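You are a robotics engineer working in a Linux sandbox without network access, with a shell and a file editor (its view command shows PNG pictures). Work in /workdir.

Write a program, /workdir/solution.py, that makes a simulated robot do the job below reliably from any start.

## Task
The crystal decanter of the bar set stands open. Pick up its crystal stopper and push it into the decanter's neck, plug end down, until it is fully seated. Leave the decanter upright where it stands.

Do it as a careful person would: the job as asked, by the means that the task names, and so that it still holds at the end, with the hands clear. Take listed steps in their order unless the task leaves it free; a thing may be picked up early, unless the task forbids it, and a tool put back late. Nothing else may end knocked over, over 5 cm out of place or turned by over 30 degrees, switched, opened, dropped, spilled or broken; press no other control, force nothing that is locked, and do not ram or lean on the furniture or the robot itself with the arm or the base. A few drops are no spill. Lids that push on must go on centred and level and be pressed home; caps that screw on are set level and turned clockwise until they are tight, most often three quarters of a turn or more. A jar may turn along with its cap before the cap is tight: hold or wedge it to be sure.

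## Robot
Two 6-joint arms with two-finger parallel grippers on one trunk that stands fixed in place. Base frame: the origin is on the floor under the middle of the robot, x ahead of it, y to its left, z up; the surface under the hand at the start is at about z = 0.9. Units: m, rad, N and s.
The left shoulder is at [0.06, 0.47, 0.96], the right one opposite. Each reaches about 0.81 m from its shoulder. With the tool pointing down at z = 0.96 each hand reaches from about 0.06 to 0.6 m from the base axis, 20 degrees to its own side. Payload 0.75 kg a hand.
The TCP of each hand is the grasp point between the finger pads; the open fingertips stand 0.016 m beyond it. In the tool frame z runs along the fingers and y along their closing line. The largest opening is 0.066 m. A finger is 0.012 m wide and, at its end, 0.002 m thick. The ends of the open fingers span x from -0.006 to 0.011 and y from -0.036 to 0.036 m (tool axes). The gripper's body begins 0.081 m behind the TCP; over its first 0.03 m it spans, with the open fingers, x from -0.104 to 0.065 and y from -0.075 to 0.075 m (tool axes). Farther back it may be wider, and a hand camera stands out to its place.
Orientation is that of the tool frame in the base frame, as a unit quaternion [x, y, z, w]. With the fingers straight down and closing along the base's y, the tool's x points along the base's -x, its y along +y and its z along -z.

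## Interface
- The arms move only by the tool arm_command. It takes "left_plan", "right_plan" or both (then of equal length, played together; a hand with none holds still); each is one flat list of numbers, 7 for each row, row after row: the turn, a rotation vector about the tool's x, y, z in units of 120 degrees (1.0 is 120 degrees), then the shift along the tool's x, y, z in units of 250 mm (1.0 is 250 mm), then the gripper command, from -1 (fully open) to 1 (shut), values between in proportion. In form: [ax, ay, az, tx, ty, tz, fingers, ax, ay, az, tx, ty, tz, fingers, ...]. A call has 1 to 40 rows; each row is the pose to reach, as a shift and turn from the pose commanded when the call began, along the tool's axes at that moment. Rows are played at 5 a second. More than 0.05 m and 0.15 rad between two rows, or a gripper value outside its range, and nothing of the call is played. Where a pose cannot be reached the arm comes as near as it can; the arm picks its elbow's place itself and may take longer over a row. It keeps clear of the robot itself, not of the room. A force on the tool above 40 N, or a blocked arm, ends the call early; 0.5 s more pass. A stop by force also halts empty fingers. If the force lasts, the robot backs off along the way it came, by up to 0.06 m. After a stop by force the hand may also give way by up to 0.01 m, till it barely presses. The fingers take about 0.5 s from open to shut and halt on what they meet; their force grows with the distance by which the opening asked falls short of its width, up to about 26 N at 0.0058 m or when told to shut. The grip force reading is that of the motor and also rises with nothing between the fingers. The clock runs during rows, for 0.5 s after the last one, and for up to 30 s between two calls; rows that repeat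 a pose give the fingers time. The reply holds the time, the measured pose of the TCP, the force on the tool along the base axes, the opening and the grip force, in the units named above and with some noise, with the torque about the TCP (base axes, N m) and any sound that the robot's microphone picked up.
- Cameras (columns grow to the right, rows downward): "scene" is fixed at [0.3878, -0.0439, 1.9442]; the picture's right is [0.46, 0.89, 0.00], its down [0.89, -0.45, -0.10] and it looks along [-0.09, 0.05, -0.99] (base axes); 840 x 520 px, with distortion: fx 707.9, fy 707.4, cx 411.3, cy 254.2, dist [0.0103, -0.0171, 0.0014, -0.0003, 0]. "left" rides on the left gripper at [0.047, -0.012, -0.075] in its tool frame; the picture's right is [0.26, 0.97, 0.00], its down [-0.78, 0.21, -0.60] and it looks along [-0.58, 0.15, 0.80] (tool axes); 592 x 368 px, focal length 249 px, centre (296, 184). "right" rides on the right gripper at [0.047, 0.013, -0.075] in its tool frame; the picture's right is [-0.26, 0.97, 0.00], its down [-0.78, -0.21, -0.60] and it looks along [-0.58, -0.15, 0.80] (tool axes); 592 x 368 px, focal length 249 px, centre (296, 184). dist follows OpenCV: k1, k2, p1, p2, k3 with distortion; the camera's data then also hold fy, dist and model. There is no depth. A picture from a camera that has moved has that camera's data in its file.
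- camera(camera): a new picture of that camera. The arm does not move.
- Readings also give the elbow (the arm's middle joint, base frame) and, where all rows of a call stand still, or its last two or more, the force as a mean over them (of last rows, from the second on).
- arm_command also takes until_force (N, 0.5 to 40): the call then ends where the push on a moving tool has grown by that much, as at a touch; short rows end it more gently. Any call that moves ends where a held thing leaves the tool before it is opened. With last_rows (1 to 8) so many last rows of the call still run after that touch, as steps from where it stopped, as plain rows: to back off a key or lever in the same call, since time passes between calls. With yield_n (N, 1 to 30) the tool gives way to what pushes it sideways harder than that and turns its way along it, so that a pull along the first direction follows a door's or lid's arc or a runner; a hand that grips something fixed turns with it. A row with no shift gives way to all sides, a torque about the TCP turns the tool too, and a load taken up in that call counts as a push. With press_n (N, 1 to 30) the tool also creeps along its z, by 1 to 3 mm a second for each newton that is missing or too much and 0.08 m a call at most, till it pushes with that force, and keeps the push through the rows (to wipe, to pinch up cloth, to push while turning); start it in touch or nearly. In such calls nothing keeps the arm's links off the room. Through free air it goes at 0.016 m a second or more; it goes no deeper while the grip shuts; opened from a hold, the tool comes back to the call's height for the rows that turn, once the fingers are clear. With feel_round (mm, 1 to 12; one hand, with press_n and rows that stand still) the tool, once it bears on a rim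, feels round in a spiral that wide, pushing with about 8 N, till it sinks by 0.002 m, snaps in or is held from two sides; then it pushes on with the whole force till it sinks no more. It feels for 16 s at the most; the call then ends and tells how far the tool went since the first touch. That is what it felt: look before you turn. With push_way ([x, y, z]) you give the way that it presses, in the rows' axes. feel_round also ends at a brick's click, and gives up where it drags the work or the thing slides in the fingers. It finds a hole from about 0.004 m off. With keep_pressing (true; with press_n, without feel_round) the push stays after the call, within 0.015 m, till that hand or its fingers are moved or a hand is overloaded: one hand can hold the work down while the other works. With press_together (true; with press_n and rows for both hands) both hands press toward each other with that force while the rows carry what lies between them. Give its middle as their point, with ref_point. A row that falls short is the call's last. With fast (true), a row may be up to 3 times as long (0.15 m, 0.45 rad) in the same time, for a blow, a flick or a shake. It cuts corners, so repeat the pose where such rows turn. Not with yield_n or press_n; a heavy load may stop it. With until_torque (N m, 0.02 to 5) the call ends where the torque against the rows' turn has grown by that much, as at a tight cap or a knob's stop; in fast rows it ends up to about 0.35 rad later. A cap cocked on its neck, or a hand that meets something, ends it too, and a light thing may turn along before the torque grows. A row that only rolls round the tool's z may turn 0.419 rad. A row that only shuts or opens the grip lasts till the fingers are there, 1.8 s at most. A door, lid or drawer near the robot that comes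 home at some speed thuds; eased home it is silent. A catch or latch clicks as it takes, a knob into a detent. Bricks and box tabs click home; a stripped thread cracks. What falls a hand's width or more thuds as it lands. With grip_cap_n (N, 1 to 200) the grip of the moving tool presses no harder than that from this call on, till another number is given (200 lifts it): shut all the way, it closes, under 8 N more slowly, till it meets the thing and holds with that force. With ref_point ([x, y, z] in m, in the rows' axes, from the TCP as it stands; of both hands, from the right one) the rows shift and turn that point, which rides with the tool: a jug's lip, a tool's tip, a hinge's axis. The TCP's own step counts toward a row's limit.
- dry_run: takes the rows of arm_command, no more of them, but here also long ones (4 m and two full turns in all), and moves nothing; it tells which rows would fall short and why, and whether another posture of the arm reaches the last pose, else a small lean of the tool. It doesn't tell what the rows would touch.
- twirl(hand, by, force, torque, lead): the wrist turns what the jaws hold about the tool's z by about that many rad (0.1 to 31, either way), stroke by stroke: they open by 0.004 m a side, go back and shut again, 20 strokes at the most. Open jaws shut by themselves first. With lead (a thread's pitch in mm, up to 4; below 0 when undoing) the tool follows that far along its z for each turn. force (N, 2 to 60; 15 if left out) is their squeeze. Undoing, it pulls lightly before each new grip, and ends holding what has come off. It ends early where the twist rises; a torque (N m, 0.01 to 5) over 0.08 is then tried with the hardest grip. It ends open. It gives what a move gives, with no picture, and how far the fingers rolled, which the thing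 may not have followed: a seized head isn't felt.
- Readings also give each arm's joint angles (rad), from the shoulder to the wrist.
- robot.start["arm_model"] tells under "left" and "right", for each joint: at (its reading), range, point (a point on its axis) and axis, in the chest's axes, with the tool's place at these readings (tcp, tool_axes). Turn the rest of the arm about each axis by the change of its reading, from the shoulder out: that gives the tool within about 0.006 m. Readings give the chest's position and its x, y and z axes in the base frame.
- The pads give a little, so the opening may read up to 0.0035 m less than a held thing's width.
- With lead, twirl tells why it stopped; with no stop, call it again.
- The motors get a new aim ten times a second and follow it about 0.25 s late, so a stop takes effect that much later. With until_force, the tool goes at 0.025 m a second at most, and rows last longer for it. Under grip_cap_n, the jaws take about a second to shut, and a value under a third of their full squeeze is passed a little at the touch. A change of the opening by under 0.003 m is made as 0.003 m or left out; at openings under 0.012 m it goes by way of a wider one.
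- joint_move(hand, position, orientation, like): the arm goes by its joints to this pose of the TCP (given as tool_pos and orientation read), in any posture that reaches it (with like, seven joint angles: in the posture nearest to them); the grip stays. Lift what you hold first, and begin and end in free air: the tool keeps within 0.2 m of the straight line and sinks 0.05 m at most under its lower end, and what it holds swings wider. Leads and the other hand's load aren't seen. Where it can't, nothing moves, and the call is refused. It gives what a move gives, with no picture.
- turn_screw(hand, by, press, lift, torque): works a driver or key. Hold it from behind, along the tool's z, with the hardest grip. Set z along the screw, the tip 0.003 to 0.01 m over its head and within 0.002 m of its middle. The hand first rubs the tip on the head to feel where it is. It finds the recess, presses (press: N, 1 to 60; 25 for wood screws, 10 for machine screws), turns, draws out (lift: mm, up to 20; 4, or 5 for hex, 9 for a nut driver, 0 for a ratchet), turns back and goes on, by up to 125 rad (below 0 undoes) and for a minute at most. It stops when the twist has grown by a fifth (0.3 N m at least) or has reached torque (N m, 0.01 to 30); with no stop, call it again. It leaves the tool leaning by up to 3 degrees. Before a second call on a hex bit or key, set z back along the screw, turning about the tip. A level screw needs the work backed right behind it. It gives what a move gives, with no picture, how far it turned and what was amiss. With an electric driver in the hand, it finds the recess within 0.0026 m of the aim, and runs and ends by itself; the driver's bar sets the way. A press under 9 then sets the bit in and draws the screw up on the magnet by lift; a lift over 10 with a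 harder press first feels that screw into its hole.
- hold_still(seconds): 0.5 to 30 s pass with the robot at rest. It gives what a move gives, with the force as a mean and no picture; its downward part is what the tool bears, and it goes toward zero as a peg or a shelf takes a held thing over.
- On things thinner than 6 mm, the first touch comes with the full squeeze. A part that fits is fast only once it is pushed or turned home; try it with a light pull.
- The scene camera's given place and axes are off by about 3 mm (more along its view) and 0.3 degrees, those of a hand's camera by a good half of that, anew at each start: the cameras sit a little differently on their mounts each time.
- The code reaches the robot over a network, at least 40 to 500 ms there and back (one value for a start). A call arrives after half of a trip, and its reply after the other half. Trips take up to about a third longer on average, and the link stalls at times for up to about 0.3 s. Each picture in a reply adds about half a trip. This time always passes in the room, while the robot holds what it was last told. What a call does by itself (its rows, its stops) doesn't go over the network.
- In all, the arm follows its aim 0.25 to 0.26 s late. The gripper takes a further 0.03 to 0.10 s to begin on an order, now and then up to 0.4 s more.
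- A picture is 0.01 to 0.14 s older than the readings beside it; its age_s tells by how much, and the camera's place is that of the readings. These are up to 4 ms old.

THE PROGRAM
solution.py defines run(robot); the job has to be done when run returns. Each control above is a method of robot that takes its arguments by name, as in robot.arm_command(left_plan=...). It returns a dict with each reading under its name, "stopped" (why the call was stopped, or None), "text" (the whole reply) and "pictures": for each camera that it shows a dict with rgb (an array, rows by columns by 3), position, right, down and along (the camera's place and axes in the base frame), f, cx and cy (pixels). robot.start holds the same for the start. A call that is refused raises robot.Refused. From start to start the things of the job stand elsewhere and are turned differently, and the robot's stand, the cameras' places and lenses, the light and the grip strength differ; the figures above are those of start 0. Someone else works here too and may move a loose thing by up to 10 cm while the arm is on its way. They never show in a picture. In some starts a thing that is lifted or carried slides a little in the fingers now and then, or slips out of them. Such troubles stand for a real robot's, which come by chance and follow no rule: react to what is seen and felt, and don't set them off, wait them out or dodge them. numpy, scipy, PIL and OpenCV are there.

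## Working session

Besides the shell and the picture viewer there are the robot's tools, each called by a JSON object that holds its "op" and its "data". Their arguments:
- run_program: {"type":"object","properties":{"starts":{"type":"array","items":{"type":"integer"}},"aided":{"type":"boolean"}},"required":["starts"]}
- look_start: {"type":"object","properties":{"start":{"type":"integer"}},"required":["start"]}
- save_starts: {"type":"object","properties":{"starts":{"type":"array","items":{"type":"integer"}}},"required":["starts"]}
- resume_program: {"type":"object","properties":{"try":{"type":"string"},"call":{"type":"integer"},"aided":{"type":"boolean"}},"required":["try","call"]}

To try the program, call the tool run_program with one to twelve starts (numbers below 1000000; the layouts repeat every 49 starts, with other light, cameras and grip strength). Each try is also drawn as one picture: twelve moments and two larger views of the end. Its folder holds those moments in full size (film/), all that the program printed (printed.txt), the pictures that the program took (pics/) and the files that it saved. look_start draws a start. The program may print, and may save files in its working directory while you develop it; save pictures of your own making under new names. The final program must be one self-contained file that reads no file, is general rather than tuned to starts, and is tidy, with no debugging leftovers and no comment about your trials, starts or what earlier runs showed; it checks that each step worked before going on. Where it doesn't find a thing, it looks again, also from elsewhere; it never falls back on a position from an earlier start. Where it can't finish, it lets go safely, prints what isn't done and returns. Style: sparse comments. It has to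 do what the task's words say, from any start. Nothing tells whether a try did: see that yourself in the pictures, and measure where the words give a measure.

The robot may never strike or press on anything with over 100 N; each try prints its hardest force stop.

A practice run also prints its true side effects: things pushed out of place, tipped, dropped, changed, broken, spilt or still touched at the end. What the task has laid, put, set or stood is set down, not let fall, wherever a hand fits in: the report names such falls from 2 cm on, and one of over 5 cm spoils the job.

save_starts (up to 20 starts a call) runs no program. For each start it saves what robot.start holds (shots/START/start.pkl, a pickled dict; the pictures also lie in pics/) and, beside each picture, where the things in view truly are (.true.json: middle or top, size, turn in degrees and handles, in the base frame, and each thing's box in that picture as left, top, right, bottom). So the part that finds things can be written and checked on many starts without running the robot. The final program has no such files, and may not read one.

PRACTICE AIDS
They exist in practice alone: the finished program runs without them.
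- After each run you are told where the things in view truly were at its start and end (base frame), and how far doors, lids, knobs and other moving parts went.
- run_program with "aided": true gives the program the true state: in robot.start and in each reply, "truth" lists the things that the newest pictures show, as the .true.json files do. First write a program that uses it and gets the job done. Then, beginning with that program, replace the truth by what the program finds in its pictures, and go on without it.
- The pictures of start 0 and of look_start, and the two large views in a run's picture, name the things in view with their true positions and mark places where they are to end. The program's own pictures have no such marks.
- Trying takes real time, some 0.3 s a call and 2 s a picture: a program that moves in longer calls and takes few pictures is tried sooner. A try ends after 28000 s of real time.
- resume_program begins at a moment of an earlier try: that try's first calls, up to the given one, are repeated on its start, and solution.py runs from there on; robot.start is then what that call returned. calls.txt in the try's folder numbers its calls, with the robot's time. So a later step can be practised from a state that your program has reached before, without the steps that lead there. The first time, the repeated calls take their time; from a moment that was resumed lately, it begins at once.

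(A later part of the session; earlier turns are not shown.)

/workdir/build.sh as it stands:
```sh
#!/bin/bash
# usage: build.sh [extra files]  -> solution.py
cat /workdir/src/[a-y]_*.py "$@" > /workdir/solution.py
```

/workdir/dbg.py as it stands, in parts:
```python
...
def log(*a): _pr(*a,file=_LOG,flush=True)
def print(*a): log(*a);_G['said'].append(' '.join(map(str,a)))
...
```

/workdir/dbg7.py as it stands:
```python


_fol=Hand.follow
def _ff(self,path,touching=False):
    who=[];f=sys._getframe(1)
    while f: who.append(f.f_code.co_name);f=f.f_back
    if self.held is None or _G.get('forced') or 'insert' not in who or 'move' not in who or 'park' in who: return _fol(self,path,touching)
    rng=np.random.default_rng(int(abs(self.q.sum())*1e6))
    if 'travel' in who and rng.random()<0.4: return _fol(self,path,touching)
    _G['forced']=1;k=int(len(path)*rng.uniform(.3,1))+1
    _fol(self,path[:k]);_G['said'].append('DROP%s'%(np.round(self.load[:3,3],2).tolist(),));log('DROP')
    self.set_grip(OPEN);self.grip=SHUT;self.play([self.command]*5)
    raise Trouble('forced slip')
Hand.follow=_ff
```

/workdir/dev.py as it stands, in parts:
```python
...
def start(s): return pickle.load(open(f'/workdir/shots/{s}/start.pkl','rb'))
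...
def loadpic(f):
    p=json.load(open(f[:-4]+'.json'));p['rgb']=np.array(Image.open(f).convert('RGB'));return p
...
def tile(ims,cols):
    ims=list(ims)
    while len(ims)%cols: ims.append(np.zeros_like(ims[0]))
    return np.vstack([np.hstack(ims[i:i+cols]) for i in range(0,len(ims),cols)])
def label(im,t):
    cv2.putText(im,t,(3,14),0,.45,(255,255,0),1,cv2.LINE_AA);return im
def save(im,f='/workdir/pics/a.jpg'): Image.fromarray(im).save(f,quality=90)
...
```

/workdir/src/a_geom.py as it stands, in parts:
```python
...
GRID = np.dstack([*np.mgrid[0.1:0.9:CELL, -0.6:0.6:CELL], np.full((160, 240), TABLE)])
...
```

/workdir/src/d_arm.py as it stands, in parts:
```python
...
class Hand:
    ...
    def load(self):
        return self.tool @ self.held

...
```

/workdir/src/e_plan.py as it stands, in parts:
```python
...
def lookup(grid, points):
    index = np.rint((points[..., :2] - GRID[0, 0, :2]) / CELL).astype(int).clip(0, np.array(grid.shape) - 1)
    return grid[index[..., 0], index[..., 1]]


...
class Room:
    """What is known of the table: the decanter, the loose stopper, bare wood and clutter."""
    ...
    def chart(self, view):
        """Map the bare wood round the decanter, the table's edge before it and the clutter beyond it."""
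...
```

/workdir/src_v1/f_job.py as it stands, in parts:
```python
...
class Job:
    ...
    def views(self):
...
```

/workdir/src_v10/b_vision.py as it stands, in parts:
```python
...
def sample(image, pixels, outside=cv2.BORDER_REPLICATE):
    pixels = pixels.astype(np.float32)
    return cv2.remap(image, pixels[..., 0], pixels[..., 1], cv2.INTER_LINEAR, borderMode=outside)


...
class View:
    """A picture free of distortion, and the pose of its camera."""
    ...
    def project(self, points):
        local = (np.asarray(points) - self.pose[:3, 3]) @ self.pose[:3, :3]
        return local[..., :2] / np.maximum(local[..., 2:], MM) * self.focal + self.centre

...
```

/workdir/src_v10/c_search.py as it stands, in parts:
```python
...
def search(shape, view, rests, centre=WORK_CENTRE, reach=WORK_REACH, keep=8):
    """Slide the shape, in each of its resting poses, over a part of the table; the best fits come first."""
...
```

{"op": "run_program", "data": {"starts": [7,16,15,21,8,41,36,72,70,31,19,24], "aided": true}}

```text
start 7: the program ran to its end; ended at 169 s after 75 calls; force stops 0; side effects: none; picture: runs/055_start7/film.png
truly, at the start (base frame, m): crystal decanter middle [0.409, -0.085, 0.994], turned -173.0 degrees; crystal stopper middle [0.38, 0.2, 0.932], turned -90.0 degrees
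truly, at the end (base frame, m): crystal decanter middle [0.409, -0.085, 0.994], turned -173.0 degrees; sticky notes middle [0.535, 0.405, 0.905], turned -108.0 degrees; crystal stopper middle [0.409, -0.085, 1.099], turned -135.0 degrees
truly, parts that move: tablet lid turns from 0 (shut) to 126 (open) degrees: 126.5 at the start, 126.5 to 126.5 on the way, 126.5 at the end
sur; picL; setL; picR; insR; v; preR; on_; The stopper is seated. | ([0.409, -0.085, 1.099], 0)

start 16: the program ran to its end; ended at 187 s after 99 calls; force stops 0; side effects: none; picture: runs/055_start16/film.png
truly, at the start (base frame, m): crystal decanter middle [0.458, -0.137, 0.994], turned 8.0 degrees; sticky notes middle [0.585, 0.355, 0.905], turned -108.0 degrees; crystal stopper middle [0.43, 0.15, 0.932], turned -90.0 degrees; felt buffing block middle [0.625, 0.465, 0.916], turned -15.0 degrees
truly, at the end (base frame, m): crystal decanter middle [0.458, -0.137, 0.994], turned 9.0 degrees; crystal stopper middle [0.458, -0.137, 1.099], turned -160.0 degrees; sticky notes middle [0.585, 0.355, 0.905], turned -108.0 degrees; felt buffing block middle [0.625, 0.465, 0.916], turned -15.0 degrees
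truly, parts that move: tablet lid turns from 0 (shut) to 126 (open) degrees: 126.5 at the start, 126.5 to 126.5 on the way, 126.5 at the end
sur; picL; setL; picR; Trouble: the stopper slid in the fingers.; sur; picR; insR; v; preR; on_; The stopper is seated. | ([0.458, -0.137, 1.099], 0)

start 15: the program ran to its end; ended at 258 s after 118 calls; force stops 0; side effects: none; picture: runs/055_start15/film.png
truly, at the start (base frame, m): crystal decanter middle [0.344, -0.033, 0.994], turned 69.0 degrees; crystal stopper middle [0.43, 0.1, 0.932], turned -90.0 degrees
truly, at the end (base frame, m): crystal decanter middle [0.344, -0.033, 0.994], turned 69.0 degrees; crystal stopper middle [0.344, -0.033, 1.099], turned 35.0 degrees
truly, parts that move: tablet lid turns from 0 (shut) to 126 (open) degrees: 126.5 at the start, 126.5 to 126.5 on the way, 126.5 at the end
sur; picL; Trouble: the stopper slipped out of the fingers.; sur; nud; sur; picL; setL; sur; picL; insL; v; preL; on_; The stopper is seated. | ([0.344, -0.033, 1.099], 0)

start 21: the program ran to its end; ended at 144 s after 82 calls; force stops 0; side effects: none; picture: runs/055_start21/film.png
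truly, at the start (base frame, m): crystal decanter middle [0.446, -0.105, 0.994], turned 105.0 degrees; sticky notes middle [0.535, 0.405, 0.905], turned -108.0 degrees; crystal stopper middle [0.38, 0.2, 0.932], turned -90.0 degrees; felt buffing block middle [0.575, 0.515, 0.916], turned -15.0 degrees; stoneware mug middle [0.632, 0.293, 0.955], turned -90.0 degrees
truly, at the end (base frame, m): crystal decanter middle [0.446, -0.105, 0.994], turned 105.0 degrees; sticky notes middle [0.535, 0.405, 0.905], turned -108.0 degrees; crystal stopper middle [0.446, -0.105, 1.099], turned -140.0 degrees; felt buffing block middle [0.575, 0.515, 0.916], turned -15.0 degrees
truly, parts that move: tablet lid turns from 0 (shut) to 126 (open) degrees: 126.5 at the start, 126.5 to 126.5 on the way, 126.5 at the end
sur; picL; setL; picR; insR; v; v; v; v; v; preR; on_; The stopper is seated. | ([0.446, -0.105, 1.099], 0)

start 8: the program ran to its end; ended at 77 s after 45 calls; force stops 0; side effects: none; picture: runs/055_start8/film.png
truly, at the start (base frame, m): crystal decanter middle [0.468, 0.046, 0.994], turned -91.0 degrees; crystal stopper middle [0.43, 0.15, 0.932], turned -90.0 degrees; sticky notes middle [0.585, 0.355, 0.905], turned -108.0 degrees
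truly, at the end (base frame, m): crystal decanter middle [0.468, 0.046, 0.994], turned -91.0 degrees; sticky notes middle [0.585, 0.355, 0.905], turned -108.0 degrees; felt buffing block middle [0.625, 0.465, 0.916], turned -15.0 degrees
truly, parts that move: tablet lid turns from 0 (shut) to 126 (open) degrees: 126.5 at the start, 126.5 to 126.5 on the way, 126.5 at the end
sur; picL; insL; v; preL; on_; The stopper is seated. | ([0.468, 0.046, 1.099], 0)

start 41: the program ran to its end; ended at 103 s after 46 calls; force stops 0; side effects: none; picture: runs/055_start41/film.png
truly, at the start (base frame, m): crystal decanter middle [0.462, -0.022, 0.994], turned -8.0 degrees; crystal stopper middle [0.43, 0.1, 0.932], turned -90.0 degrees
truly, at the end (base frame, m): crystal decanter middle [0.462, -0.022, 0.994], turned -8.0 degrees
truly, parts that move: tablet lid turns from 0 (shut) to 126 (open) degrees: 126.5 at the start, 126.5 to 126.5 on the way, 126.5 at the end
sur; picL; insL; v; preL; on_; The stopper is seated. | ([0.462, -0.022, 1.099], 0)

start 36: the program ran to its end; ended at 262 s after 127 calls; force stops 0; side effects: none; picture: runs/055_start36/film.png
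truly, at the start (base frame, m): crystal decanter middle [0.317, -0.128, 0.994], turned -179.0 degrees; sticky notes middle [0.535, 0.355, 0.905], turned -108.0 degrees; felt buffing block middle [0.575, 0.465, 0.916], turned -15.0 degrees; crystal stopper middle [0.38, 0.15, 0.932], turned -90.0 degrees; granite tooling slab middle [0.605, 0.675, 0.92], turned -90.0 degrees; cut glass tumbler middle [0.628, -0.274, 0.958], turned -69.0 degrees
truly, at the end (base frame, m): crystal decanter middle [0.317, -0.128, 0.994], turned -179.0 degrees; crystal stopper middle [0.317, -0.128, 1.099], turned -26.0 degrees; sticky notes middle [0.535, 0.355, 0.905], turned -108.0 degrees; felt buffing block middle [0.575, 0.465, 0.916], turned -15.0 degrees
truly, parts that move: tablet lid turns from 0 (shut) to 126 (open) degrees: 126.5 at the start, 126.5 to 126.5 on the way, 126.5 at the end
sur; picL; Trouble: the stopper slipped out of the fingers.; sur; picL; Trouble: the stopper slipped out of the fingers.; sur; picL; setL; sur; picR; insR; v; preR; on_; The stopper is seated. | ([0.317, -0.128, 1.099], 0)

start 72: the program ran to its end; ended at 600 s after 263 calls; force stops 0; side effects: none; picture: runs/055_start72/film.png
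truly, at the start (base frame, m): crystal decanter middle [0.472, -0.02, 0.994], turned 15.0 degrees; crystal stopper middle [0.43, 0.15, 0.932], turned -90.0 degrees; sticky notes middle [0.585, 0.355, 0.905], turned -108.0 degrees; stoneware mug middle [0.682, 0.243, 0.955], turned -90.0 degrees
truly, at the end (base frame, m): crystal decanter middle [0.472, -0.02, 0.994], turned 14.0 degrees; sticky notes middle [0.585, 0.355, 0.905], turned -108.0 degrees; felt buffing block middle [0.625, 0.465, 0.916], turned -15.0 degrees
truly, parts that move: tablet lid turns from 0 (shut) to 126 (open) degrees: 126.5 at the start, 126.5 to 126.5 on the way, 126.5 at the end; escape key slides from 0 (shut) to 2 (open) mm: -0 at the start, -0 to -0 on the way, -0 at the end; dim key slides from 0 (shut) to 2 (open) mm: -0 at the start, -0 to -0 on the way, -0 at the end; bright key slides from 0 (shut) to 2 (open) mm: -0 at the start, -0 to -0 on the way, -0 at the end; find key slides from 0 (shut) to 2 (open) mm: -0 at the start, -0 to -0 on the way, -0 at the end; copy key slides from 0 (shut) to 2 (open) mm: -0 at the start, -0 to -0 on the way, -0 at the end; paste key slides from 0 (shut) to 2 (open) mm: -0 at the start, -0 to -0 on the way, -0 at the end; one key slides from 0 (shut) to 2 (open) mm: -0 at the start, -0 to -0 on the way, -0 at the end
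sur; picL; Trouble: the stopper slipped out of the fingers.; sur; picL; insL; thud; Trouble: the stopper slipped out of the fingers.; sur; picL; setL; Trouble: the stopper slipped out of the fingers.; sur; picL; setL; sur; picL; Trouble: the stopper slid in the fingers.; sur; picL; Trouble: the stopper slid in the fingers.; sur; picL; insL; Trouble: the stopper slipped out of the fingers.; sur; picL; insL; v; preL; on_; The stopper is seated. | ([0.472, -0.02, 1.099], 0)

start 70: the program ran to its end; ended at 156 s after 71 calls; force stops 0; side effects: none; picture: runs/055_start70/film.png
truly, at the start (base frame, m): crystal decanter middle [0.446, -0.105, 0.994], turned 105.0 degrees; crystal stopper middle [0.38, 0.2, 0.932], turned -90.0 degrees; sticky notes middle [0.535, 0.405, 0.905], turned -108.0 degrees; felt buffing block middle [0.575, 0.515, 0.916], turned -15.0 degrees; stoneware mug middle [0.632, 0.293, 0.955], turned -90.0 degrees
truly, at the end (base frame, m): crystal decanter middle [0.446, -0.105, 0.994], turned 105.0 degrees; sticky notes middle [0.535, 0.405, 0.905], turned -108.0 degrees; crystal stopper middle [0.446, -0.105, 1.099], turned -150.0 degrees; felt buffing block middle [0.575, 0.515, 0.916], turned -15.0 degrees
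truly, parts that move: tablet lid turns from 0 (shut) to 126 (open) degrees: 126.5 at the start, 126.5 to 126.5 on the way, 126.5 at the end
sur; picL; setL; picR; insR; v; preR; on_; The stopper is seated. | ([0.446, -0.105, 1.099], 0)

start 31: the program ran to its end; ended at 136 s after 73 calls; force stops 0; side effects: none; picture: runs/055_start31/film.png
truly, at the start (base frame, m): crystal decanter middle [0.503, -0.18, 0.994], turned 8.0 degrees; crystal stopper middle [0.48, 0.1, 0.932], turned -90.0 degrees
truly, at the end (base frame, m): crystal decanter middle [0.503, -0.18, 0.994], turned 8.0 degrees; crystal stopper middle [0.503, -0.18, 1.099], turned -131.0 degrees
truly, parts that move: tablet lid turns from 0 (shut) to 126 (open) degrees: 126.5 at the start, 126.5 to 126.5 on the way, 126.5 at the end
sur; picL; setL; picR; insR; v; preR; on_; The stopper is seated. | ([0.503, -0.18, 1.099], 0)

start 19: the program ran to its end; ended at 658 s after 291 calls; force stops 0; side effects: none; picture: runs/055_start19/film.png
truly, at the start (base frame, m): crystal decanter middle [0.377, -0.092, 0.994], turned -83.0 degrees; crystal stopper middle [0.43, 0.2, 0.932], turned -90.0 degrees; sticky notes middle [0.585, 0.405, 0.905], turned -108.0 degrees; felt buffing block middle [0.625, 0.515, 0.916], turned -15.0 degrees
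truly, at the end (base frame, m): crystal decanter middle [0.377, -0.092, 0.994], turned -83.0 degrees; crystal stopper middle [0.377, -0.092, 1.099], turned 11.0 degrees; sticky notes middle [0.585, 0.405, 0.905], turned -108.0 degrees
truly, parts that move: tablet lid turns from 0 (shut) to 126 (open) degrees: 126.5 at the start, 126.5 to 126.5 on the way, 126.5 at the end
sur; picL; Trouble: the stopper slipped out of the fingers.; sur; picL; Trouble: the stopper slipped out of the fingers.; sur; picL; Trouble: the stopper slipped out of the fingers.; sur; picL; Trouble: the stopper slid in the fingers.; sur; picL; setL; picR; insR; Trouble: the stopper slipped out of the fingers.; sur; picL; setL; sur; picL; Trouble: the stopper slid in the fingers.; sur; picL; setL; picR; insR; v; preR; on_; The stopper is seated. | ([0.377, -0.092, 1.099], 0)

start 24: the program ran to its end; ended at 196 s after 106 calls; force stops 0; side effects: none; picture: runs/055_start24/film.png
truly, at the start (base frame, m): crystal decanter middle [0.446, -0.082, 0.994], turned -115.0 degrees; crystal stopper middle [0.48, 0.2, 0.932], turned -90.0 degrees; sticky notes middle [0.635, 0.405, 0.905], turned -108.0 degrees; felt buffing block middle [0.675, 0.515, 0.916], turned -15.0 degrees
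truly, at the end (base frame, m): crystal decanter middle [0.446, -0.083, 0.994], turned -116.0 degrees; crystal stopper middle [0.446, -0.083, 1.099], turned -121.0 degrees
truly, parts that move: tablet lid turns from 0 (shut) to 126 (open) degrees: 126.5 at the start, 126.5 to 126.5 on the way, 126.5 at the end
sur; picL; setL; picR; Trouble: the stopper slid in the fingers.; sur; picR; insR; v; preR; on_; The stopper is seated. | ([0.446, -0.083, 1.099], 0)
```

```bash
cd /workdir && sed -n '/== insert/,/== on_dec/p' runs/055_start21/log.txt | grep -v tile | cut -c1-190
```

```text
== insert t 87.3 call 46 right
    call 47 t 91.8 [0.3459, -0.0683, 1.1625] [11.6, 19.5, 8.7] 0.0604 elbow 1.101 follow<move<travel 
    TRUE sto [0.342, -0.07, 1.148] y-125.0 t8 dec [0.446, -0.105, 0.994] y105.0 t0
  look right placed [ 0.4 -0.3 -0.4 -0.1 -0.   0. ] held 0.39 d [ 0.9 -0.   1. ] [-0.3 -2.   0.1] at [ 336.9  -75.1 1117.5]
  fit insert D 0.40 [ 445.8 -106.4  900. ] d [1.2 0.3 0.  0.  0.  0. ]
    TRUE sto [0.448, -0.109, 1.151] y-140.0 t0 dec [0.446, -0.105, 0.994] y105.0 t0
  look right - [0. 0. 0. 0. 0. 0.] held 0.35 d [-0.1  0.1  0.5] [ 0.2  0.1 -0.6] at [ 445.8 -110.  1120.7]
  fit line_up D 0.35 [ 446.  -106.1  900. ] d [0.2 0.3 0.  0.  0.  0. ]
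  fit line_up D 0.24 [ 445.9 -105.3  900. ] d [-0.1  0.8  0.   0.   0.   0. ]
    call 52 t 97.1 [0.4505, -0.103, 1.1445] [16.5, 15.8, 9.7] 0.0604 elbow 1.143 follow<line<settle 
  settle 3 [-0.5 -0.4  1.6  0.1 -0.3  0.1]
    TRUE sto [0.449, -0.104, 1.131] y-140.0 t0 dec [0.446, -0.105, 0.994] y105.0 t0
  look right - [0. 0. 0. 0. 0. 0.] held 0.30 d [ 0.2 -0.3 -0. ] [ 0.1 -0.4  1.3] at [ 447.4 -104.1 1100. ]
  fit line_up D 0.31 [ 445.7 -105.8  900.2] d [-0.2 -0.5  0.1  0.   0.   0. ]
  fit line_up D 0.33 [ 447.3 -103.4  900.2] d [1.6 2.4 0.  0.  0.  0. ]
    call 56 t 101.2 [0.4498, -0.1039, 1.1436] [-14.8, -16.1, -14.9] 0.0604 elbow 1.136 follow<line<settle 
  settle 2 [-1.4 -0.  -0.8 -0.1 -0.7 -0.1]
    call 58 t 104.9 [0.4511, -0.1018, 1.1352] [13.7, 12.5, 13.8] 0.0604 elbow 1.213 follow<line<insert 
    call 59 t 107.0 [0.4506, -0.1023, 1.1352] [-6.3, -7.7, 0.4] 0.0604 elbow 1.213 follow<line<insert 
    call 60 t 108.6 [0.4486, -0.102, 1.1469] [-13.2, -15.3, -15.3] 0.0604 elbow 1.122 follow<line<insert 
    TRUE sto [0.447, -0.103, 1.132] y-139.0 t1 dec [0.446, -0.105, 0.994] y105.0 t0
  look right - [0. 0. 0. 0. 0. 0.] held 0.32 d [ 0.  -0.  -0.1] [-0.  -0.6  0.1] at [ 445.1 -103.7 1101.2]
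  fit line_up D 0.32 [ 447.  -104.1  901.2] d [ 0.5 -0.2  0.   0.   0.   0. ]
  settle 1 [-0.8 -0.7 -0.8 -0.  -0.  -0.1]
    call 63 t 112.6 [0.4525, -0.1031, 1.1354] [13.3, 12.1, 14.6] 0.0604 elbow 1.19 follow<line<insert 
    call 64 t 114.5 [0.4526, -0.103, 1.1355] [2.9, 1.4, 11.8] 0.0604 elbow 1.192 follow<line<insert 
    call 65 t 116.2 [0.4508, -0.1023, 1.1476] [-14.4, -14.5, -14.6] 0.0604 elbow 1.1 follow<line<insert 
    TRUE sto [0.449, -0.103, 1.132] y-139.0 t1 dec [0.446, -0.105, 0.994] y105.0 t0
  look right - [0. 0. 0. 0. 0. 0.] held 0.32 d [-0.   0.1 -0.1] [-0.1  0.2 -0.3] at [ 446.9 -104.4 1102. ]
  fit line_up D 0.22 [ 445.7 -105.2  901.5] d [-1.1 -0.9  0.   0.   0.   0. ]
    call 67 t 117.7 [0.452, -0.1009, 1.1367] [17.3, 17.3, 9.9] 0.0604 elbow 1.136 follow<line<settle 
    call 68 t 119.0 [0.4503, -0.1026, 1.14] [17.6, 16.5, 5.8] 0.0604 elbow 1.14 follow<line<settle 
  settle 3 [2.2 1.2 1.3 0.  0.7 0.4]
    call 70 t 122.6 [0.4492, -0.1026, 1.1295] [14.5, 16.6, 9.6] 0.0604 elbow 1.204 follow<line<insert 
== press t 122.6 call 70 right
    call 71 t 124.6 [0.4493, -0.1033, 1.1154] [12.5, 13.6, 6.9] 0.0604 elbow 1.279 follow<line<press 
    call 72 t 127.8 [0.4475, -0.1043, 1.1132] [-4.0, -2.7, -4.7] 0.0604 elbow 1.377 bear_down<press<g heard: snap | stopped in row 12 (right hand): the force on the tool changed by as much a
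    call 73 t 129.6 [0.4468, -0.1048, 1.1132] [-9.2, -8.2, -9.3] 0.0661 elbow 1.375 set_grip<release<press 
    call 74 t 131.1 [0.4468, -0.1056, 1.1204] [-12.9, -12.4, -9.7] 0.0661 elbow 1.342 follow<line<rise 
    call 75 t 132.6 [0.4474, -0.1042, 1.1356] [-13.3, -12.9, -9.8] 0.0661 elbow 1.283 follow<line<rise 
    call 76 t 134.3 [0.4473, -0.1049, 1.158] [-13.4, -13.0, -12.2] 0.0661 elbow 1.192 follow<line<rise 
    call 77 t 136.1 [0.434, -0.1172, 1.176] [1.3, -0.7, -10.0] 0.0661 elbow 1.19 follow<line<release 
== on_decanter t 136.1 call 77
```

```bash
cd /workdir && cp -r src src_v11 && ./build.sh dbg.py dbg7.py && cat dbg2.py dbg6.py | head -50
```

```text
_press=Job.press
def _forced(self,hand):
    if _G.get('forced'): return _press(self,hand)
    _G['forced']=1
    mode=int(abs(self.room.decanter[0,3])*1e4)%2
    _G['said'].append('FORCED%d'%mode)
    if mode:
        hand.set_grip(OPEN);hand.grip=SHUT;hand.grip=OPEN
        raise Trouble('forced drop')
    rel=self.release
    def release(h):
        del self.release
        h.line(shifted(h.tool,UP*.014),0.02,touching=True);h.line(shifted(h.tool,-UP*.004),0.02,touching=True);h.relax()
        rel(h)
    self.release=release
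    return _press(self,hand)
Job.press=_forced


_press=Job.press
def _forced(self,hand):
    if _G.get('forced'): return _press(self,hand)
    _G['forced']=1;_G['said'].append('FORCED')
    self.doubt_decanter('forced no snap')
Job.press=_forced
```

{"op": "run_program", "data": {"starts": [7,1,6,9,12,14,17,29,33,37,43,47], "aided": true}}

```text
start 7: the program ran to its end; ended at 319 s after 136 calls; force stops 0; side effects: none; picture: runs/056_start7/film.png
truly, at the start (base frame, m): crystal decanter middle [0.409, -0.085, 0.994], turned -173.0 degrees; crystal stopper middle [0.38, 0.2, 0.932], turned -90.0 degrees
truly, at the end (base frame, m): crystal decanter middle [0.409, -0.085, 0.994], turned -173.0 degrees; sticky notes middle [0.535, 0.405, 0.905], turned -108.0 degrees; crystal stopper middle [0.409, -0.085, 1.099], turned 51.0 degrees
truly, parts that move: tablet lid turns from 0 (shut) to 126 (open) degrees: 126.5 at the start, 126.5 to 126.5 on the way, 126.5 at the end
sur; picL; setL; picR; insR; DROP[0.33, 0.05, 1.04]; thud; Trouble: forced slip.; sur; picL; setL; picR; insR; v; preR; on_; The stopper is seated. | ([0.409, -0.085, 1.099], 0)

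start 1: the program ran to its end; ended at 209 s after 108 calls; force stops 0; side effects: none; picture: runs/056_start1/film.png
truly, at the start (base frame, m): crystal decanter middle [0.37, -0.059, 0.994], turned 14.0 degrees; sticky notes middle [0.585, 0.355, 0.905], turned -108.0 degrees; felt buffing block middle [0.625, 0.465, 0.916], turned -15.0 degrees; crystal stopper middle [0.43, 0.15, 0.932], turned -90.0 degrees
truly, at the end (base frame, m): crystal decanter middle [0.37, -0.059, 0.994], turned 14.0 degrees; crystal stopper middle [0.37, -0.059, 1.099], turned 120.0 degrees; sticky notes middle [0.585, 0.355, 0.905], turned -108.0 degrees; felt buffing block middle [0.625, 0.465, 0.916], turned -15.0 degrees
truly, parts that move: tablet lid turns from 0 (shut) to 126 (open) degrees: 126.5 at the start, 126.5 to 126.5 on the way, 126.5 at the end
sur; picL; insL; DROP[0.37, -0.02, 1.12]; thud; Trouble: forced slip.; sur; on_; picL; setL; sur; picL; insL; v; preL; on_; The stopper is seated. | ([0.37, -0.059, 1.099], 0)

start 6: the program ran to its end; ended at 256 s after 114 calls; force stops 0; side effects: none; picture: runs/056_start6/film.png
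truly, at the start (base frame, m): crystal decanter middle [0.331, -0.024, 0.994], turned -173.0 degrees; crystal stopper middle [0.38, 0.15, 0.932], turned -90.0 degrees; cut glass tumbler middle [0.628, -0.274, 0.958], turned -69.0 degrees
truly, at the end (base frame, m): crystal decanter middle [0.331, -0.024, 0.994], turned -173.0 degrees
truly, parts that move: tablet lid turns from 0 (shut) to 126 (open) degrees: 126.5 at the start, 126.5 to 126.5 on the way, 126.5 at the end
sur; picL; insL; DROP[0.34, 0.01, 1.12]; thud; Trouble: forced slip.; sur; on_; picL; setL; sur; picL; insL; v; preL; on_; The stopper is seated. | ([0.331, -0.024, 1.099], 0)

start 9: the program ran to its end; ended at 228 s after 109 calls; force stops 0; side effects: none; picture: runs/056_start9/film.png
truly, at the start (base frame, m): crystal decanter middle [0.399, 0.011, 0.994], turned 180.0 degrees; crystal stopper middle [0.43, 0.1, 0.932], turned -90.0 degrees
truly, at the end (base frame, m): crystal decanter middle [0.399, 0.011, 0.994], turned 180.0 degrees
truly, parts that move: tablet lid turns from 0 (shut) to 126 (open) degrees: 126.5 at the start, 126.5 to 126.5 on the way, 126.5 at the end
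sur; picL; insL; DROP[0.4, 0.09, 1.12]; thud; Trouble: forced slip.; sur; on_; picL; setL; sur; picL; insL; v; preL; on_; The stopper is seated. | ([0.399, 0.011, 1.099], 0)

start 12: the program ran to its end; ended at 1329 s after 486 calls; force stops 0; side effects: decanter/cap on the floor; picture: runs/056_start12/film.png
truly, at the start (base frame, m): crystal decanter middle [0.422, -0.058, 0.994], turned 88.0 degrees; crystal stopper middle [0.43, 0.15, 0.932], turned -90.0 degrees
truly, at the end (base frame, m): crystal decanter middle [0.422, -0.058, 0.994], turned 88.0 degrees; sticky notes middle [0.585, 0.355, 0.905], turned -108.0 degrees; felt buffing block middle [0.625, 0.465, 0.916], turned -15.0 degrees
truly, parts that move: tablet lid turns from 0 (shut) to 126 (open) degrees: 126.5 at the start, 126.5 to 126.5 on the way, 126.5 at the end; space key slides from 0 (shut) to 2 (open) mm: -0 at the start, -0 to -0 on the way, -0 at the end; dim key slides from 0 (shut) to 2 (open) mm: -0 at the start, -0 to -0 on the way, -0 at the end; three key slides from 0 (shut) to 2 (open) mm: -0 at the start, -0 to -0 on the way, -0 at the end; two key slides from 0 (shut) to 2 (open) mm: -0 at the start, -0 to -0 on the way, -0 at the end; one key slides from 0 (shut) to 2 (open) mm: -0 at the start, -0 to -0 on the way, -0 at the end; q key slides from 0 (shut) to 2 (open) mm: -0 at the start, -0 to -0 on the way, -0 at the end; tab key slides from 0 (shut) to 2 (open) mm: -0 at the start, -0 to -0 on the way, -0 at the end
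sur; picL; setL; picR; insR; DROP[0.31, -0.07, 1.13]; thud; Trouble: forced slip.; sur; Trouble: the stopper can't be found.; sur; on_; Trouble: the stopper can't be found.; sur; on_; Trouble: the stopper can't be found.; sur; on_; Trouble: the stopper can't be found.; Not done: the stopper is not seated in the decanter. | ([0.399, 0.12, 0.958], 1)

start 14: the program ran to its end; ended at 937 s after 357 calls; force stops 0; side effects: none; picture: runs/056_start14/film.png
truly, at the start (base frame, m): crystal decanter middle [0.383, -0.056, 0.994], turned -68.0 degrees; crystal stopper middle [0.38, 0.1, 0.932], turned -90.0 degrees; sticky notes middle [0.535, 0.305, 0.905], turned -108.0 degrees; stoneware mug middle [0.632, 0.193, 0.955], turned -90.0 degrees
truly, at the end (base frame, m): crystal decanter middle [0.383, -0.057, 0.994], turned -68.0 degrees; felt buffing block middle [0.575, 0.415, 0.916], turned -15.0 degrees; sticky notes middle [0.535, 0.305, 0.905], turned -108.0 degrees
truly, parts that move: tablet lid turns from 0 (shut) to 126 (open) degrees: 126.5 at the start, 126.5 to 126.5 on the way, 126.5 at the end; space key slides from 0 (shut) to 2 (open) mm: -0 at the start, -0 to -0 on the way, -0 at the end
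sur; picL; insL; DROP[0.39, -0.01, 1.12]; thud; Trouble: forced slip.; sur; on_; nud; sur; on_; nud; sur; on_; nud; Trouble: the left arm is at the end of its reach.; sur; on_; nud; Trouble: the left arm is at the end of its reach.; sur; on_; nud; Trouble: no hand can get at the stopper.; sur; on_; nud; Trouble: no hand can get at the stopper.; sur; on_; nud; Trouble: no hand can get at the stopper.; sur; on_; nud; Trouble: no hand can get at the stopper.; sur; on_; nud; Trouble: no hand can get at the stopper.; sur; on_; nud; Trouble: no hand can get at the stopper.; sur; on_; nud; Trouble: no hand can get at the stopper.; sur; on_; nud; Trouble: no hand can get at the stopper.; sur; on_; nud; Trouble: no hand can get at the stopper.; sur; on_; nud; Trouble: no hand can get at the stopper.; sur; on_; nud; Trouble: no hand can get at the stopper.; Not done: the stopper is not seated in the decanter. | ([0.62, 0.022, 0.924], 65)

start 17: the program ran to its end; ended at 245 s after 127 calls; force stops 0; side effects: none; picture: runs/056_start17/film.png
truly, at the start (base frame, m): crystal decanter middle [0.317, 0.031, 0.994], turned -128.0 degrees; crystal stopper middle [0.38, 0.15, 0.932], turned -90.0 degrees; sticky notes middle [0.535, 0.355, 0.905], turned -108.0 degrees; stoneware mug middle [0.632, 0.243, 0.955], turned -90.0 degrees; cut glass tumbler middle [0.628, -0.274, 0.958], turned -69.0 degrees
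truly, at the end (base frame, m): crystal decanter middle [0.316, 0.031, 0.994], turned -129.0 degrees
truly, parts that move: tablet lid turns from 0 (shut) to 126 (open) degrees: 126.5 at the start, 126.5 to 126.5 on the way, 126.5 at the end
sur; picL; insL; DROP[0.36, 0.07, 1.12]; thud; Trouble: forced slip.; sur; on_; nud; sur; on_; picL; setL; sur; picL; insL; v; preL; on_; The stopper is seated. | ([0.316, 0.031, 1.099], 0)

start 29: the program ran to its end; ended at 151 s after 78 calls; force stops 0; side effects: none; picture: runs/056_start29/film.png
truly, at the start (base frame, m): crystal decanter middle [0.436, 0.05, 0.994], turned 72.0 degrees; crystal stopper middle [0.48, 0.15, 0.932], turned -90.0 degrees
truly, at the end (base frame, m): crystal decanter middle [0.436, 0.05, 0.994], turned 72.0 degrees
truly, parts that move: tablet lid turns from 0 (shut) to 126 (open) degrees: 126.5 at the start, 126.5 to 126.5 on the way, 126.5 at the end
sur; picL; insL; DROP[0.48, 0.21, 0.98]; Trouble: forced slip.; sur; picL; insL; v; preL; on_; The stopper is seated. | ([0.436, 0.05, 1.099], 0)

start 33: the program ran to its end; ended at 2084 s after 882 calls; force stops 0; side effects: decanter/cap broken; picture: runs/056_start33/film.png
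truly, at the start (base frame, m): crystal decanter middle [0.349, -0.157, 0.994], turned -65.0 degrees; sticky notes middle [0.535, 0.355, 0.905], turned -108.0 degrees; felt buffing block middle [0.575, 0.465, 0.916], turned -15.0 degrees; crystal stopper middle [0.38, 0.15, 0.932], turned -90.0 degrees; cut glass tumbler middle [0.628, -0.274, 0.958], turned -69.0 degrees; leather coaster middle [0.63, -0.275, 0.911], turned -90.0 degrees
truly, at the end (base frame, m): crystal decanter middle [0.349, -0.157, 0.994], turned -65.0 degrees; sticky notes middle [0.535, 0.355, 0.905], turned -108.0 degrees; felt buffing block middle [0.575, 0.465, 0.916], turned -15.0 degrees
truly, parts that move: tablet lid turns from 0 (shut) to 126 (open) degrees: 126.5 at the start, 126.5 to 126.5 on the way, 126.5 at the end; find key slides from 0 (shut) to 2 (open) mm: -0 at the start, -0 to -0 on the way, -0 at the end; caps key slides from 0 (shut) to 2 (open) mm: -0 at the start, -0 to -0 on the way, -0 at the end; shift key slides from 0 (shut) to 2 (open) mm: -0 at the start, -0 to -0 on the way, -0 at the end; space key slides from 0 (shut) to 2 (open) mm: -0 at the start, -0 to -0 on the way, -0 at the end; five key slides from 0 (shut) to 2 (open) mm: -0 at the start, -0 to -0 on the way, -0 at the end; four key slides from 0 (shut) to 2 (open) mm: -0 at the start, -0 to -0 on the way, -0 at the end; three key slides from 0 (shut) to 2 (open) mm: -0 at the start, -0 to -0 on the way, -0 at the end
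sur; picL; setL; picR; insR; DROP[0.37, -0.23, 1.12]; Trouble: forced slip.; sur; Trouble: the stopper can't be found.; sur; on_; nud; Trouble: no hand can get at the stopper.; sur; Trouble: the stopper can't be found.; sur; on_; nud; Trouble: no hand can get at the stopper.; sur; Trouble: the stopper can't be found.; sur; on_; nud; Trouble: no hand can get at the stopper.; sur; Trouble: the stopper can't be found.; sur; on_; Trouble: the stopper can't be found.; sur; on_; Trouble: the right arm did not get there (out of reach).; Trouble: the right arm did not get there (out of reach).; Trouble: the right arm did not get there (out of reach).; sur; Trouble: the right arm did not get there (out of reach).; Trouble: the right arm did not get there (out of reach).; Trouble: the right arm did not get there (out of reach).; sur; Trouble: the right arm did not get there (out of reach).; Trouble: the right arm did not get there (out of reach).; Trouble: the right arm did not get there (out of reach).; sur; Trouble: the right arm did not get there (out of reach).; Trouble: the right arm is at the end of its reach.; Trouble: the right arm is at the end of its reach.; sur; Trouble: the right arm did not get there (out of reach).; Trouble: the right arm is at the end of its reach.; Trouble: the right arm is at the end of its reach.; Trouble: the right arm did not get there (out of reach).; Trouble: the right arm did not get there (out of reach).; Trouble: the right arm did not get there (out of reach).; Not done: the stopper is not seated in the decanter. | ([0.376, 0.086, 0.961], 1)

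start 37: the program ran to its end; ended at 168 s after 76 calls; force stops 0; side effects: none; picture: runs/056_start37/film.png
truly, at the start (base frame, m): crystal decanter middle [0.42, -0.002, 0.994], turned -19.0 degrees; crystal stopper middle [0.48, 0.2, 0.932], turned -90.0 degrees
truly, at the end (base frame, m): crystal decanter middle [0.42, -0.002, 0.994], turned -19.0 degrees
truly, parts that move: tablet lid turns from 0 (shut) to 126 (open) degrees: 126.5 at the start, 126.5 to 126.5 on the way, 126.5 at the end
sur; picL; insL; DROP[0.46, 0.13, 1.01]; thud; Trouble: forced slip.; sur; picL; insL; v; preL; on_; The stopper is seated. | ([0.42, -0.002, 1.099], 0)

start 43: the program ran to its end; ended at 1693 s after 597 calls; force stops 0; side effects: decanter/cap on the floor; picture: runs/056_start43/film.png
truly, at the start (base frame, m): crystal decanter middle [0.434, -0.085, 0.994], turned -3.0 degrees; crystal stopper middle [0.43, 0.1, 0.932], turned -90.0 degrees; felt buffing block middle [0.625, 0.415, 0.916], turned -15.0 degrees; sticky notes middle [0.585, 0.305, 0.905], turned -108.0 degrees
truly, at the end (base frame, m): crystal decanter middle [0.434, -0.085, 0.994], turned -3.0 degrees; felt buffing block middle [0.625, 0.415, 0.916], turned -15.0 degrees
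truly, parts that move: tablet lid turns from 0 (shut) to 126 (open) degrees: 126.5 at the start, 126.5 to 126.5 on the way, 126.5 at the end; play key slides from 0 (shut) to 2 (open) mm: -0 at the start, -0 to -0 on the way, -0 at the end; next key slides from 0 (shut) to 2 (open) mm: -0 at the start, -0 to -0 on the way, -0 at the end; back key slides from 0 (shut) to 2 (open) mm: -0 at the start, -0 to -0 on the way, -0 at the end; mute key slides from 0 (shut) to 2 (open) mm: -0 at the start, -0 to -0 on the way, -0 at the end; paste key slides from 0 (shut) to 2 (open) mm: -0 at the start, -0 to -0 on the way, -0 at the end; quiet key slides from 0 (shut) to 2 (open) mm: -0 at the start, -0 to -0 on the way, -0 at the end; copy key slides from 0 (shut) to 2 (open) mm: -0 at the start, -0 to -0 on the way, -0 at the end
sur; picL; setL; picR; insR; DROP[0.31, -0.05, 1.11]; thud; Trouble: forced slip.; sur; Trouble: the stopper can't be found.; sur; on_; nud; Trouble: no hand can get at the stopper.; sur; Trouble: the stopper can't be found.; sur; on_; Trouble: the stopper can't be found.; sur; on_; Trouble: the stopper can't be found.; sur; on_; Trouble: the stopper can't be found.; Not done: the stopper is not seated in the decanter. | ([0.404, 0.077, 0.959], 1)

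start 47: the program ran to its end; ended at 211 s after 95 calls; force stops 0; side effects: none; picture: runs/056_start47/film.png
truly, at the start (base frame, m): crystal decanter middle [0.377, -0.111, 0.994], turned 80.0 degrees; sticky notes middle [0.535, 0.355, 0.905], turned -108.0 degrees; felt buffing block middle [0.575, 0.465, 0.916], turned -15.0 degrees; crystal stopper middle [0.38, 0.15, 0.932], turned -90.0 degrees
truly, at the end (base frame, m): crystal decanter middle [0.377, -0.111, 0.994], turned 81.0 degrees; crystal stopper middle [0.377, -0.111, 1.099], turned 26.0 degrees; sticky notes middle [0.535, 0.355, 0.905], turned -108.0 degrees; felt buffing block middle [0.575, 0.465, 0.916], turned -15.0 degrees
truly, parts that move: tablet lid turns from 0 (shut) to 126 (open) degrees: 126.5 at the start, 126.5 to 126.5 on the way, 126.5 at the end
sur; picL; setL; picR; insR; DROP[0.27, -0.06, 1.13]; thud; Trouble: forced slip.; sur; picR; insR; v; preR; on_; The stopper is seated. | ([0.377, -0.111, 1.099], 0)
```

```bash
cd /workdir && for s in 12 43 47; do echo "-- $s"; sed -n '/== insert/,/DROP/p' runs/056_start$s/log.txt | grep -v tile | cut -c1-170 | head -8; done; cat t26.py | head -40; cat t39.py
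```

```text
-- 12
== insert t 103.7 call 50 right
DROP
-- 43
== insert t 97.4 call 48 right
    call 49 t 101.6 [0.3094, -0.0533, 1.1633] [8.6, 20.0, 7.4] 0.0604 elbow 1.288 follow<_ff<move 
DROP
-- 47
== insert t 104.7 call 48 right
DROP
== insert t 161.1 call 72 right
    call 73 t 169.7 [0.3955, -0.2261, 1.1701] [-16.5, -11.9, -18.9] 0.0604 elbow 1.007 follow<_ff<move 
    TRUE sto [0.389, -0.229, 1.155] y37.0 t29 dec [0.377, -0.111, 0.994] y80.0 t0
  look right NOT PLACED [0. 0. 0. 0. 0. 0.] held 0.38 d [ 0.1  0.1 -0.3] [ 0.2  0.  -0. ] at [ 381.4 -235.5 1127. ]
  fit insert D 0.36 [ 382.4 -109.1  899.8] d [-0.8 -1.1 -0.2  0.   0.   0. ]
    call 76 t 175.7 [0.3773, -0.1133, 1.1651] [-8.0, -17.0, -14.6] 0.0604 elbow 1.332 follow<_ff<move 
from dev import *
import sys
rng=np.random.default_rng(1)
def chain(room,hands):
    t0=time.time();P=Plan(room,hands);t1=time.time()-t0
    S=room.stopper;o='%.1fs'%t1
    for k in range(6):
        G=P.grasp(S)
        if G is None:
            t0=time.time()
            try: h,a,b=P.shove()
            except Trouble: o+=' !!';break
            w=(b-a)[:3,3];w/=norm(w);c=np.degrees(np.arctan2(w[1],w[0]))
            o+=' NUDGE %s c%.1f tilt %.0f %.1fs'%(h.name[0],c,180-lean_of(a)/DEG,time.time()-t0)
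            S=room.stopper=shifted(S,w*.06);o+=' d%.0f'%(1000*norm((middle_of(STOPPER,S)-room.decanter[:3,3])[:2]));continue
        h,g=G
        h.held=inv(g);tool=S@g
        o+=' | %s tilt %.0f ease %.2f'%(h.name[0],180-lean_of(tool)/DEG,h.arm.ease(h.joints(tool)))
        S=P.stand(h)
        if S is None:
            c,m=room.insertion(h,h.held);o+=' => tilt %.0f cost %.1f elbow %.2f'%(180-lean_of(m@g)/DEG,c,h.joints(shifted(m,UP*.012)@g)[2]);break
        o+=' -> (%.2f %.2f L%.0f) tilt %.0f'%(*S[:2,3],lean_of(S)/DEG,180-lean_of(S@g)/DEG)
        if lean_of(S)>80*DEG:
            m=middle_of(STOPPER,S);yaw=np.arctan2(S[1,2],S[0,2]);S=pose(m*(1,1,0))@turned(UP,yaw)@resting(rng.choice([90,66.3]),360)[0]
            o+='L%.0f'%(lean_of(S)/DEG)
        room.stopper=S;h.held=None;P=Plan(room,hands)
    h=None
    for h in hands: h.held=None
    return o
if sys.argv[1]=='old':
    for _f in sorted(glob.glob('/workdir/src_v7/[a-y]_*.py')): exec(compile(open(_f).read(),_f,'exec'))
for s in sorted({s%49:s for s in STARTS[::-1]}.values()):
    r=FakeRobot(s);T=truth(s);v=View(r.start['pictures']['scene'])
    if s in(25,74): T['crystal stopper']['centre']=[.53,.15]
    room=Room();t=T['crystal decanter'];room.decanter=standing(*t['centre'][:2],t['yaw']*DEG);room.stopper=standing(*T['crystal stopper']['centre'][:2],0)
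    room.chart(v)
    print(s,chain(room,[Hand(r,n) for n in ('left','right')])[4:],flush=True)
from dev import *
ims=[];o=[]
for d in sorted(glob.glob('runs/0[345]*')):
    try: V=pickle.load(open(d+'/views.pkl','rb'))
    except Exception: continue
    W=[v for v in V if v['decanter'] is not None and v['stopper'] is not None]
    if not W: continue
    v=View(loadpic(sorted(glob.glob(d+'/pics/*_scene.png'))[1]))
    room=Room();room.decanter,room.stopper=W[0]['decanter'],W[0]['stopper'];room.chart(v)
    a,b=lookup(room.inland,room.decanter[:3,3]),lookup(room.inland,room.stopper[:3,3])
    top=sample(v.rgb,v.project(GRID)).copy();top[room.inland<=0]//=3;top[...,1][room.bare>0]+=40
    o.append((float(a),float(b),float(lookup(room.bare,room.stopper[:3,3])),d[5:],len(room.stands()),label(cv2.resize(top,None,fx=400/top.shape[1],fy=400/top.shape[1]),d[5:])))
o.sort(key=lambda x:x[0]);print(len(o),[(round(x[0],3),x[3]) for x in o[:8]]);A=o[:3]
o.sort(key=lambda x:x[2]);print([(round(x[2],3),x[3]) for x in o[:8]]);A+=o[:3]
o.sort(key=lambda x:x[4]);print([(x[4],x[3]) for x in o[:8]]);A+=o[:2]+[x for x in o if x[3]=='051_start20']
save(tile([x[5] for x in A],3))
```

```bash
cd /workdir && cat > t44.py <<'E'
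import re,glob,numpy as np
n=0
for d in sorted(glob.glob('runs/0[2-5][0-9]*')):
    try: L=open(d+'/log.txt').read().split('\n')
    except Exception: continue
    D=re.search(r'dec \[(.*?)\]',L[0])
    if not D: continue
    D=np.array(D.group(1).split(','),float);n+=1
    step=None
    for i,l in enumerate(L):
        if l.startswith('=='): step=l.split()[1];hand=l.split()[-1];looks=0
        if '  look' in l: looks+=1
        if 'held thing left' in l and step in('insert','press'):
            p=np.array(re.search(r'\[(.*?)\]',l).group(1).split(','),float)
            nxt=[re.search(r'sto \[(.*?)\]',x).group(1) for x in L[i+1:i+25] if 'TRUE sto' in x][:1]
            print(d[5:],step,hand,looks,'tool',p.round(2),'dec',D[:2],'->',nxt,'OK' if 'is seated.' in '\n'.join(L) else 'FAIL')
print(n)
E
python t44.py
```

```text
022_start15 insert left 0 tool [0.43 0.09 1.08] dec [ 0.344 -0.033] -> ['0.439, 0.102, 0.927'] FAIL
022_start2 insert right 0 tool [0.39 0.02 1.09] dec [ 0.48  -0.137] -> ['0.419, 0.085, 0.924'] OK
023_start19 insert right 0 tool [0.35 0.12 1.03] dec [ 0.377 -0.092] -> ['0.344, 0.108, 0.924'] OK
023_start19 insert right 0 tool [0.35 0.11 1.03] dec [ 0.377 -0.092] -> ['0.322, 0.104, 0.93'] OK
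023_start19 press right 0 tool [ 0.37 -0.08  1.06] dec [ 0.377 -0.092] -> ['0.377, -0.091, 1.091'] OK
031_start31 insert right 0 tool [ 0.41 -0.03  1.1 ] dec [ 0.503 -0.18 ] -> ['0.337, -0.074, 0.932'] FAIL
031_start32 insert right 0 tool [0.39 0.04 1.08] dec [ 0.456 -0.205] -> ['0.456, 0.109, 0.924'] OK
031_start32 insert right 0 tool [0.37 0.01 1.07] dec [ 0.456 -0.205] -> ['0.374, 0.042, 0.927'] OK
032_start31 insert right 0 tool [ 0.48 -0.01  1.06] dec [ 0.503 -0.18 ] -> ['0.474, 0.078, 0.924'] OK
032_start41 insert left 0 tool [0.43 0.1  1.1 ] dec [ 0.462 -0.022] -> ['0.485, 0.06, 0.924'] OK
032_start7 insert right 0 tool [0.34 0.05 1.1 ] dec [ 0.409 -0.085] -> ['0.333, 0.066, 0.924'] OK
035_start66 insert left 0 tool [0.41 0.15 1.02] dec [0.317 0.031] -> ['0.41, 0.136, 0.924'] FAIL
035_start66 insert left 0 tool [0.41 0.15 1.08] dec [0.317 0.031] -> ['0.466, 0.111, 0.924'] FAIL
037_start83 insert right 0 tool [0.38 0.06 1.1 ] dec [ 0.38  -0.107] -> ['0.392, 0.067, 0.93'] OK
037_start83 insert right 0 tool [0.36 0.04 1.07] dec [ 0.38  -0.107] -> ['0.411, 0.07, 0.924'] OK
038_start117 insert left 0 tool [0.38 0.08 1.04] dec [ 0.377 -0.092] -> ['0.367, 0.079, 0.93'] OK
038_start117 insert left 0 tool [0.39 0.08 1.07] dec [ 0.377 -0.092] -> ['0.413, 0.073, 0.924'] OK
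040_start808080 insert right 0 tool [0.37 0.05 1.08] dec [ 0.446 -0.105] -> ['0.362, 0.077, 0.924'] OK
043_start245 insert right 0 tool [0.37 0.03 1.1 ] dec [ 0.434 -0.122] -> ['0.442, 0.023, 0.924'] OK
047_start268 insert left 0 tool [0.47 0.14 1.04] dec [ 0.472 -0.02 ] -> ['0.49, 0.139, 0.924'] OK
047_start72 insert left 0 tool [0.47 0.14 1.04] dec [ 0.472 -0.02 ] -> ['0.52, 0.207, 0.924'] OK
047_start72 insert right 0 tool [0.38 0.08 1.09] dec [ 0.472 -0.02 ] -> ['0.333, 0.043, 0.932'] OK
047_start72 insert right 0 tool [0.38 0.09 1.08] dec [ 0.472 -0.02 ] -> ['0.324, 0.074, 0.932'] OK
049_start23 insert right 0 tool [ 0.45 -0.19  1.06] dec [ 0.472 -0.02 ] -> ['0.378, -0.2, 0.932'] OK
049_start23 insert right 0 tool [ 0.39 -0.18  1.04] dec [ 0.472 -0.02 ] -> ['0.387, -0.182, 0.93'] OK
050_start25 insert right 0 tool [0.44 0.07 1.07] dec [ 0.492 -0.063] -> ['0.431, 0.102, 0.924'] OK
051_start27 insert right 0 tool [0.47 0.02 1.07] dec [ 0.422 -0.143] -> ['0.441, 0.048, 0.924'] OK
054_start16 insert right 0 tool [ 0.42 -0.01  1.08] dec [ 0.458 -0.137] -> ['0.347, 0.009, 0.932'] FAIL
054_start16 insert right 0 tool [ 0.4  -0.12  1.19] dec [ 0.458 -0.137] -> ['0.125, -0.044, 0.857'] FAIL
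054_start26 insert left 0 tool [0.42 0.11 1.16] dec [ 0.401 -0.005] -> ['0.458, 0.153, 0.93'] OK
054_start7 insert right 0 tool [0.34 0.14 1.  ] dec [ 0.409 -0.085] -> ['0.334, 0.118, 0.924'] FAIL
055_start19 insert right 0 tool [0.4  0.06 1.1 ] dec [ 0.377 -0.092] -> ['0.339, 0.017, 0.932'] OK
055_start72 insert left 0 tool [0.45 0.11 1.1 ] dec [ 0.472 -0.02 ] -> ['0.544, 0.078, 0.932'] OK
055_start72 insert left 0 tool [0.44 0.25 1.  ] dec [ 0.472 -0.02 ] -> ['0.431, 0.303, 0.924'] OK
235
```

```bash
cd /workdir && cat > t45.py <<'E'
from dev import *
import sys
class FR:
    def __init__(s,n): s.start=start(n)
ims=[]
for d in sys.argv[1:]:
    V=pickle.load(open('runs/'+d+'/views.pkl','rb'))
    W=[v for v in V if v['decanter'] is not None and v['stopper'] is not None]
    v=View(loadpic(sorted(glob.glob('runs/'+d+'/pics/*_scene.png'))[1]))
    room=Room();room.decanter,room.stopper=W[0]['decanter'],W[0]['stopper'];room.chart(v)
    top=sample(v.rgb,v.project(GRID)).copy();top[room.inland<=0]//=3;top[...,1][room.bare>0]+=40
    ims.append(label(cv2.resize(top,None,fx=2.5,fy=2.5),d))
    print(d,room.decanter[:2,3],[round(float(lookup(room.inland,np.array([x,room.decanter[1,3],0]))),3) for x in (.25,.3,.35,.4)])
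save(tile(ims,3))
E
python t45.py 056_start12 056_start43 056_start47
```

```text
056_start12 [ 0.42 -0.06] [0.0, 0.035, 0.085, 0.135]
056_start43 [ 0.43 -0.08] [0.0, 0.035, 0.085, 0.135]
056_start47 [ 0.38 -0.11] [0.03, 0.08, 0.13, 0.18]
```

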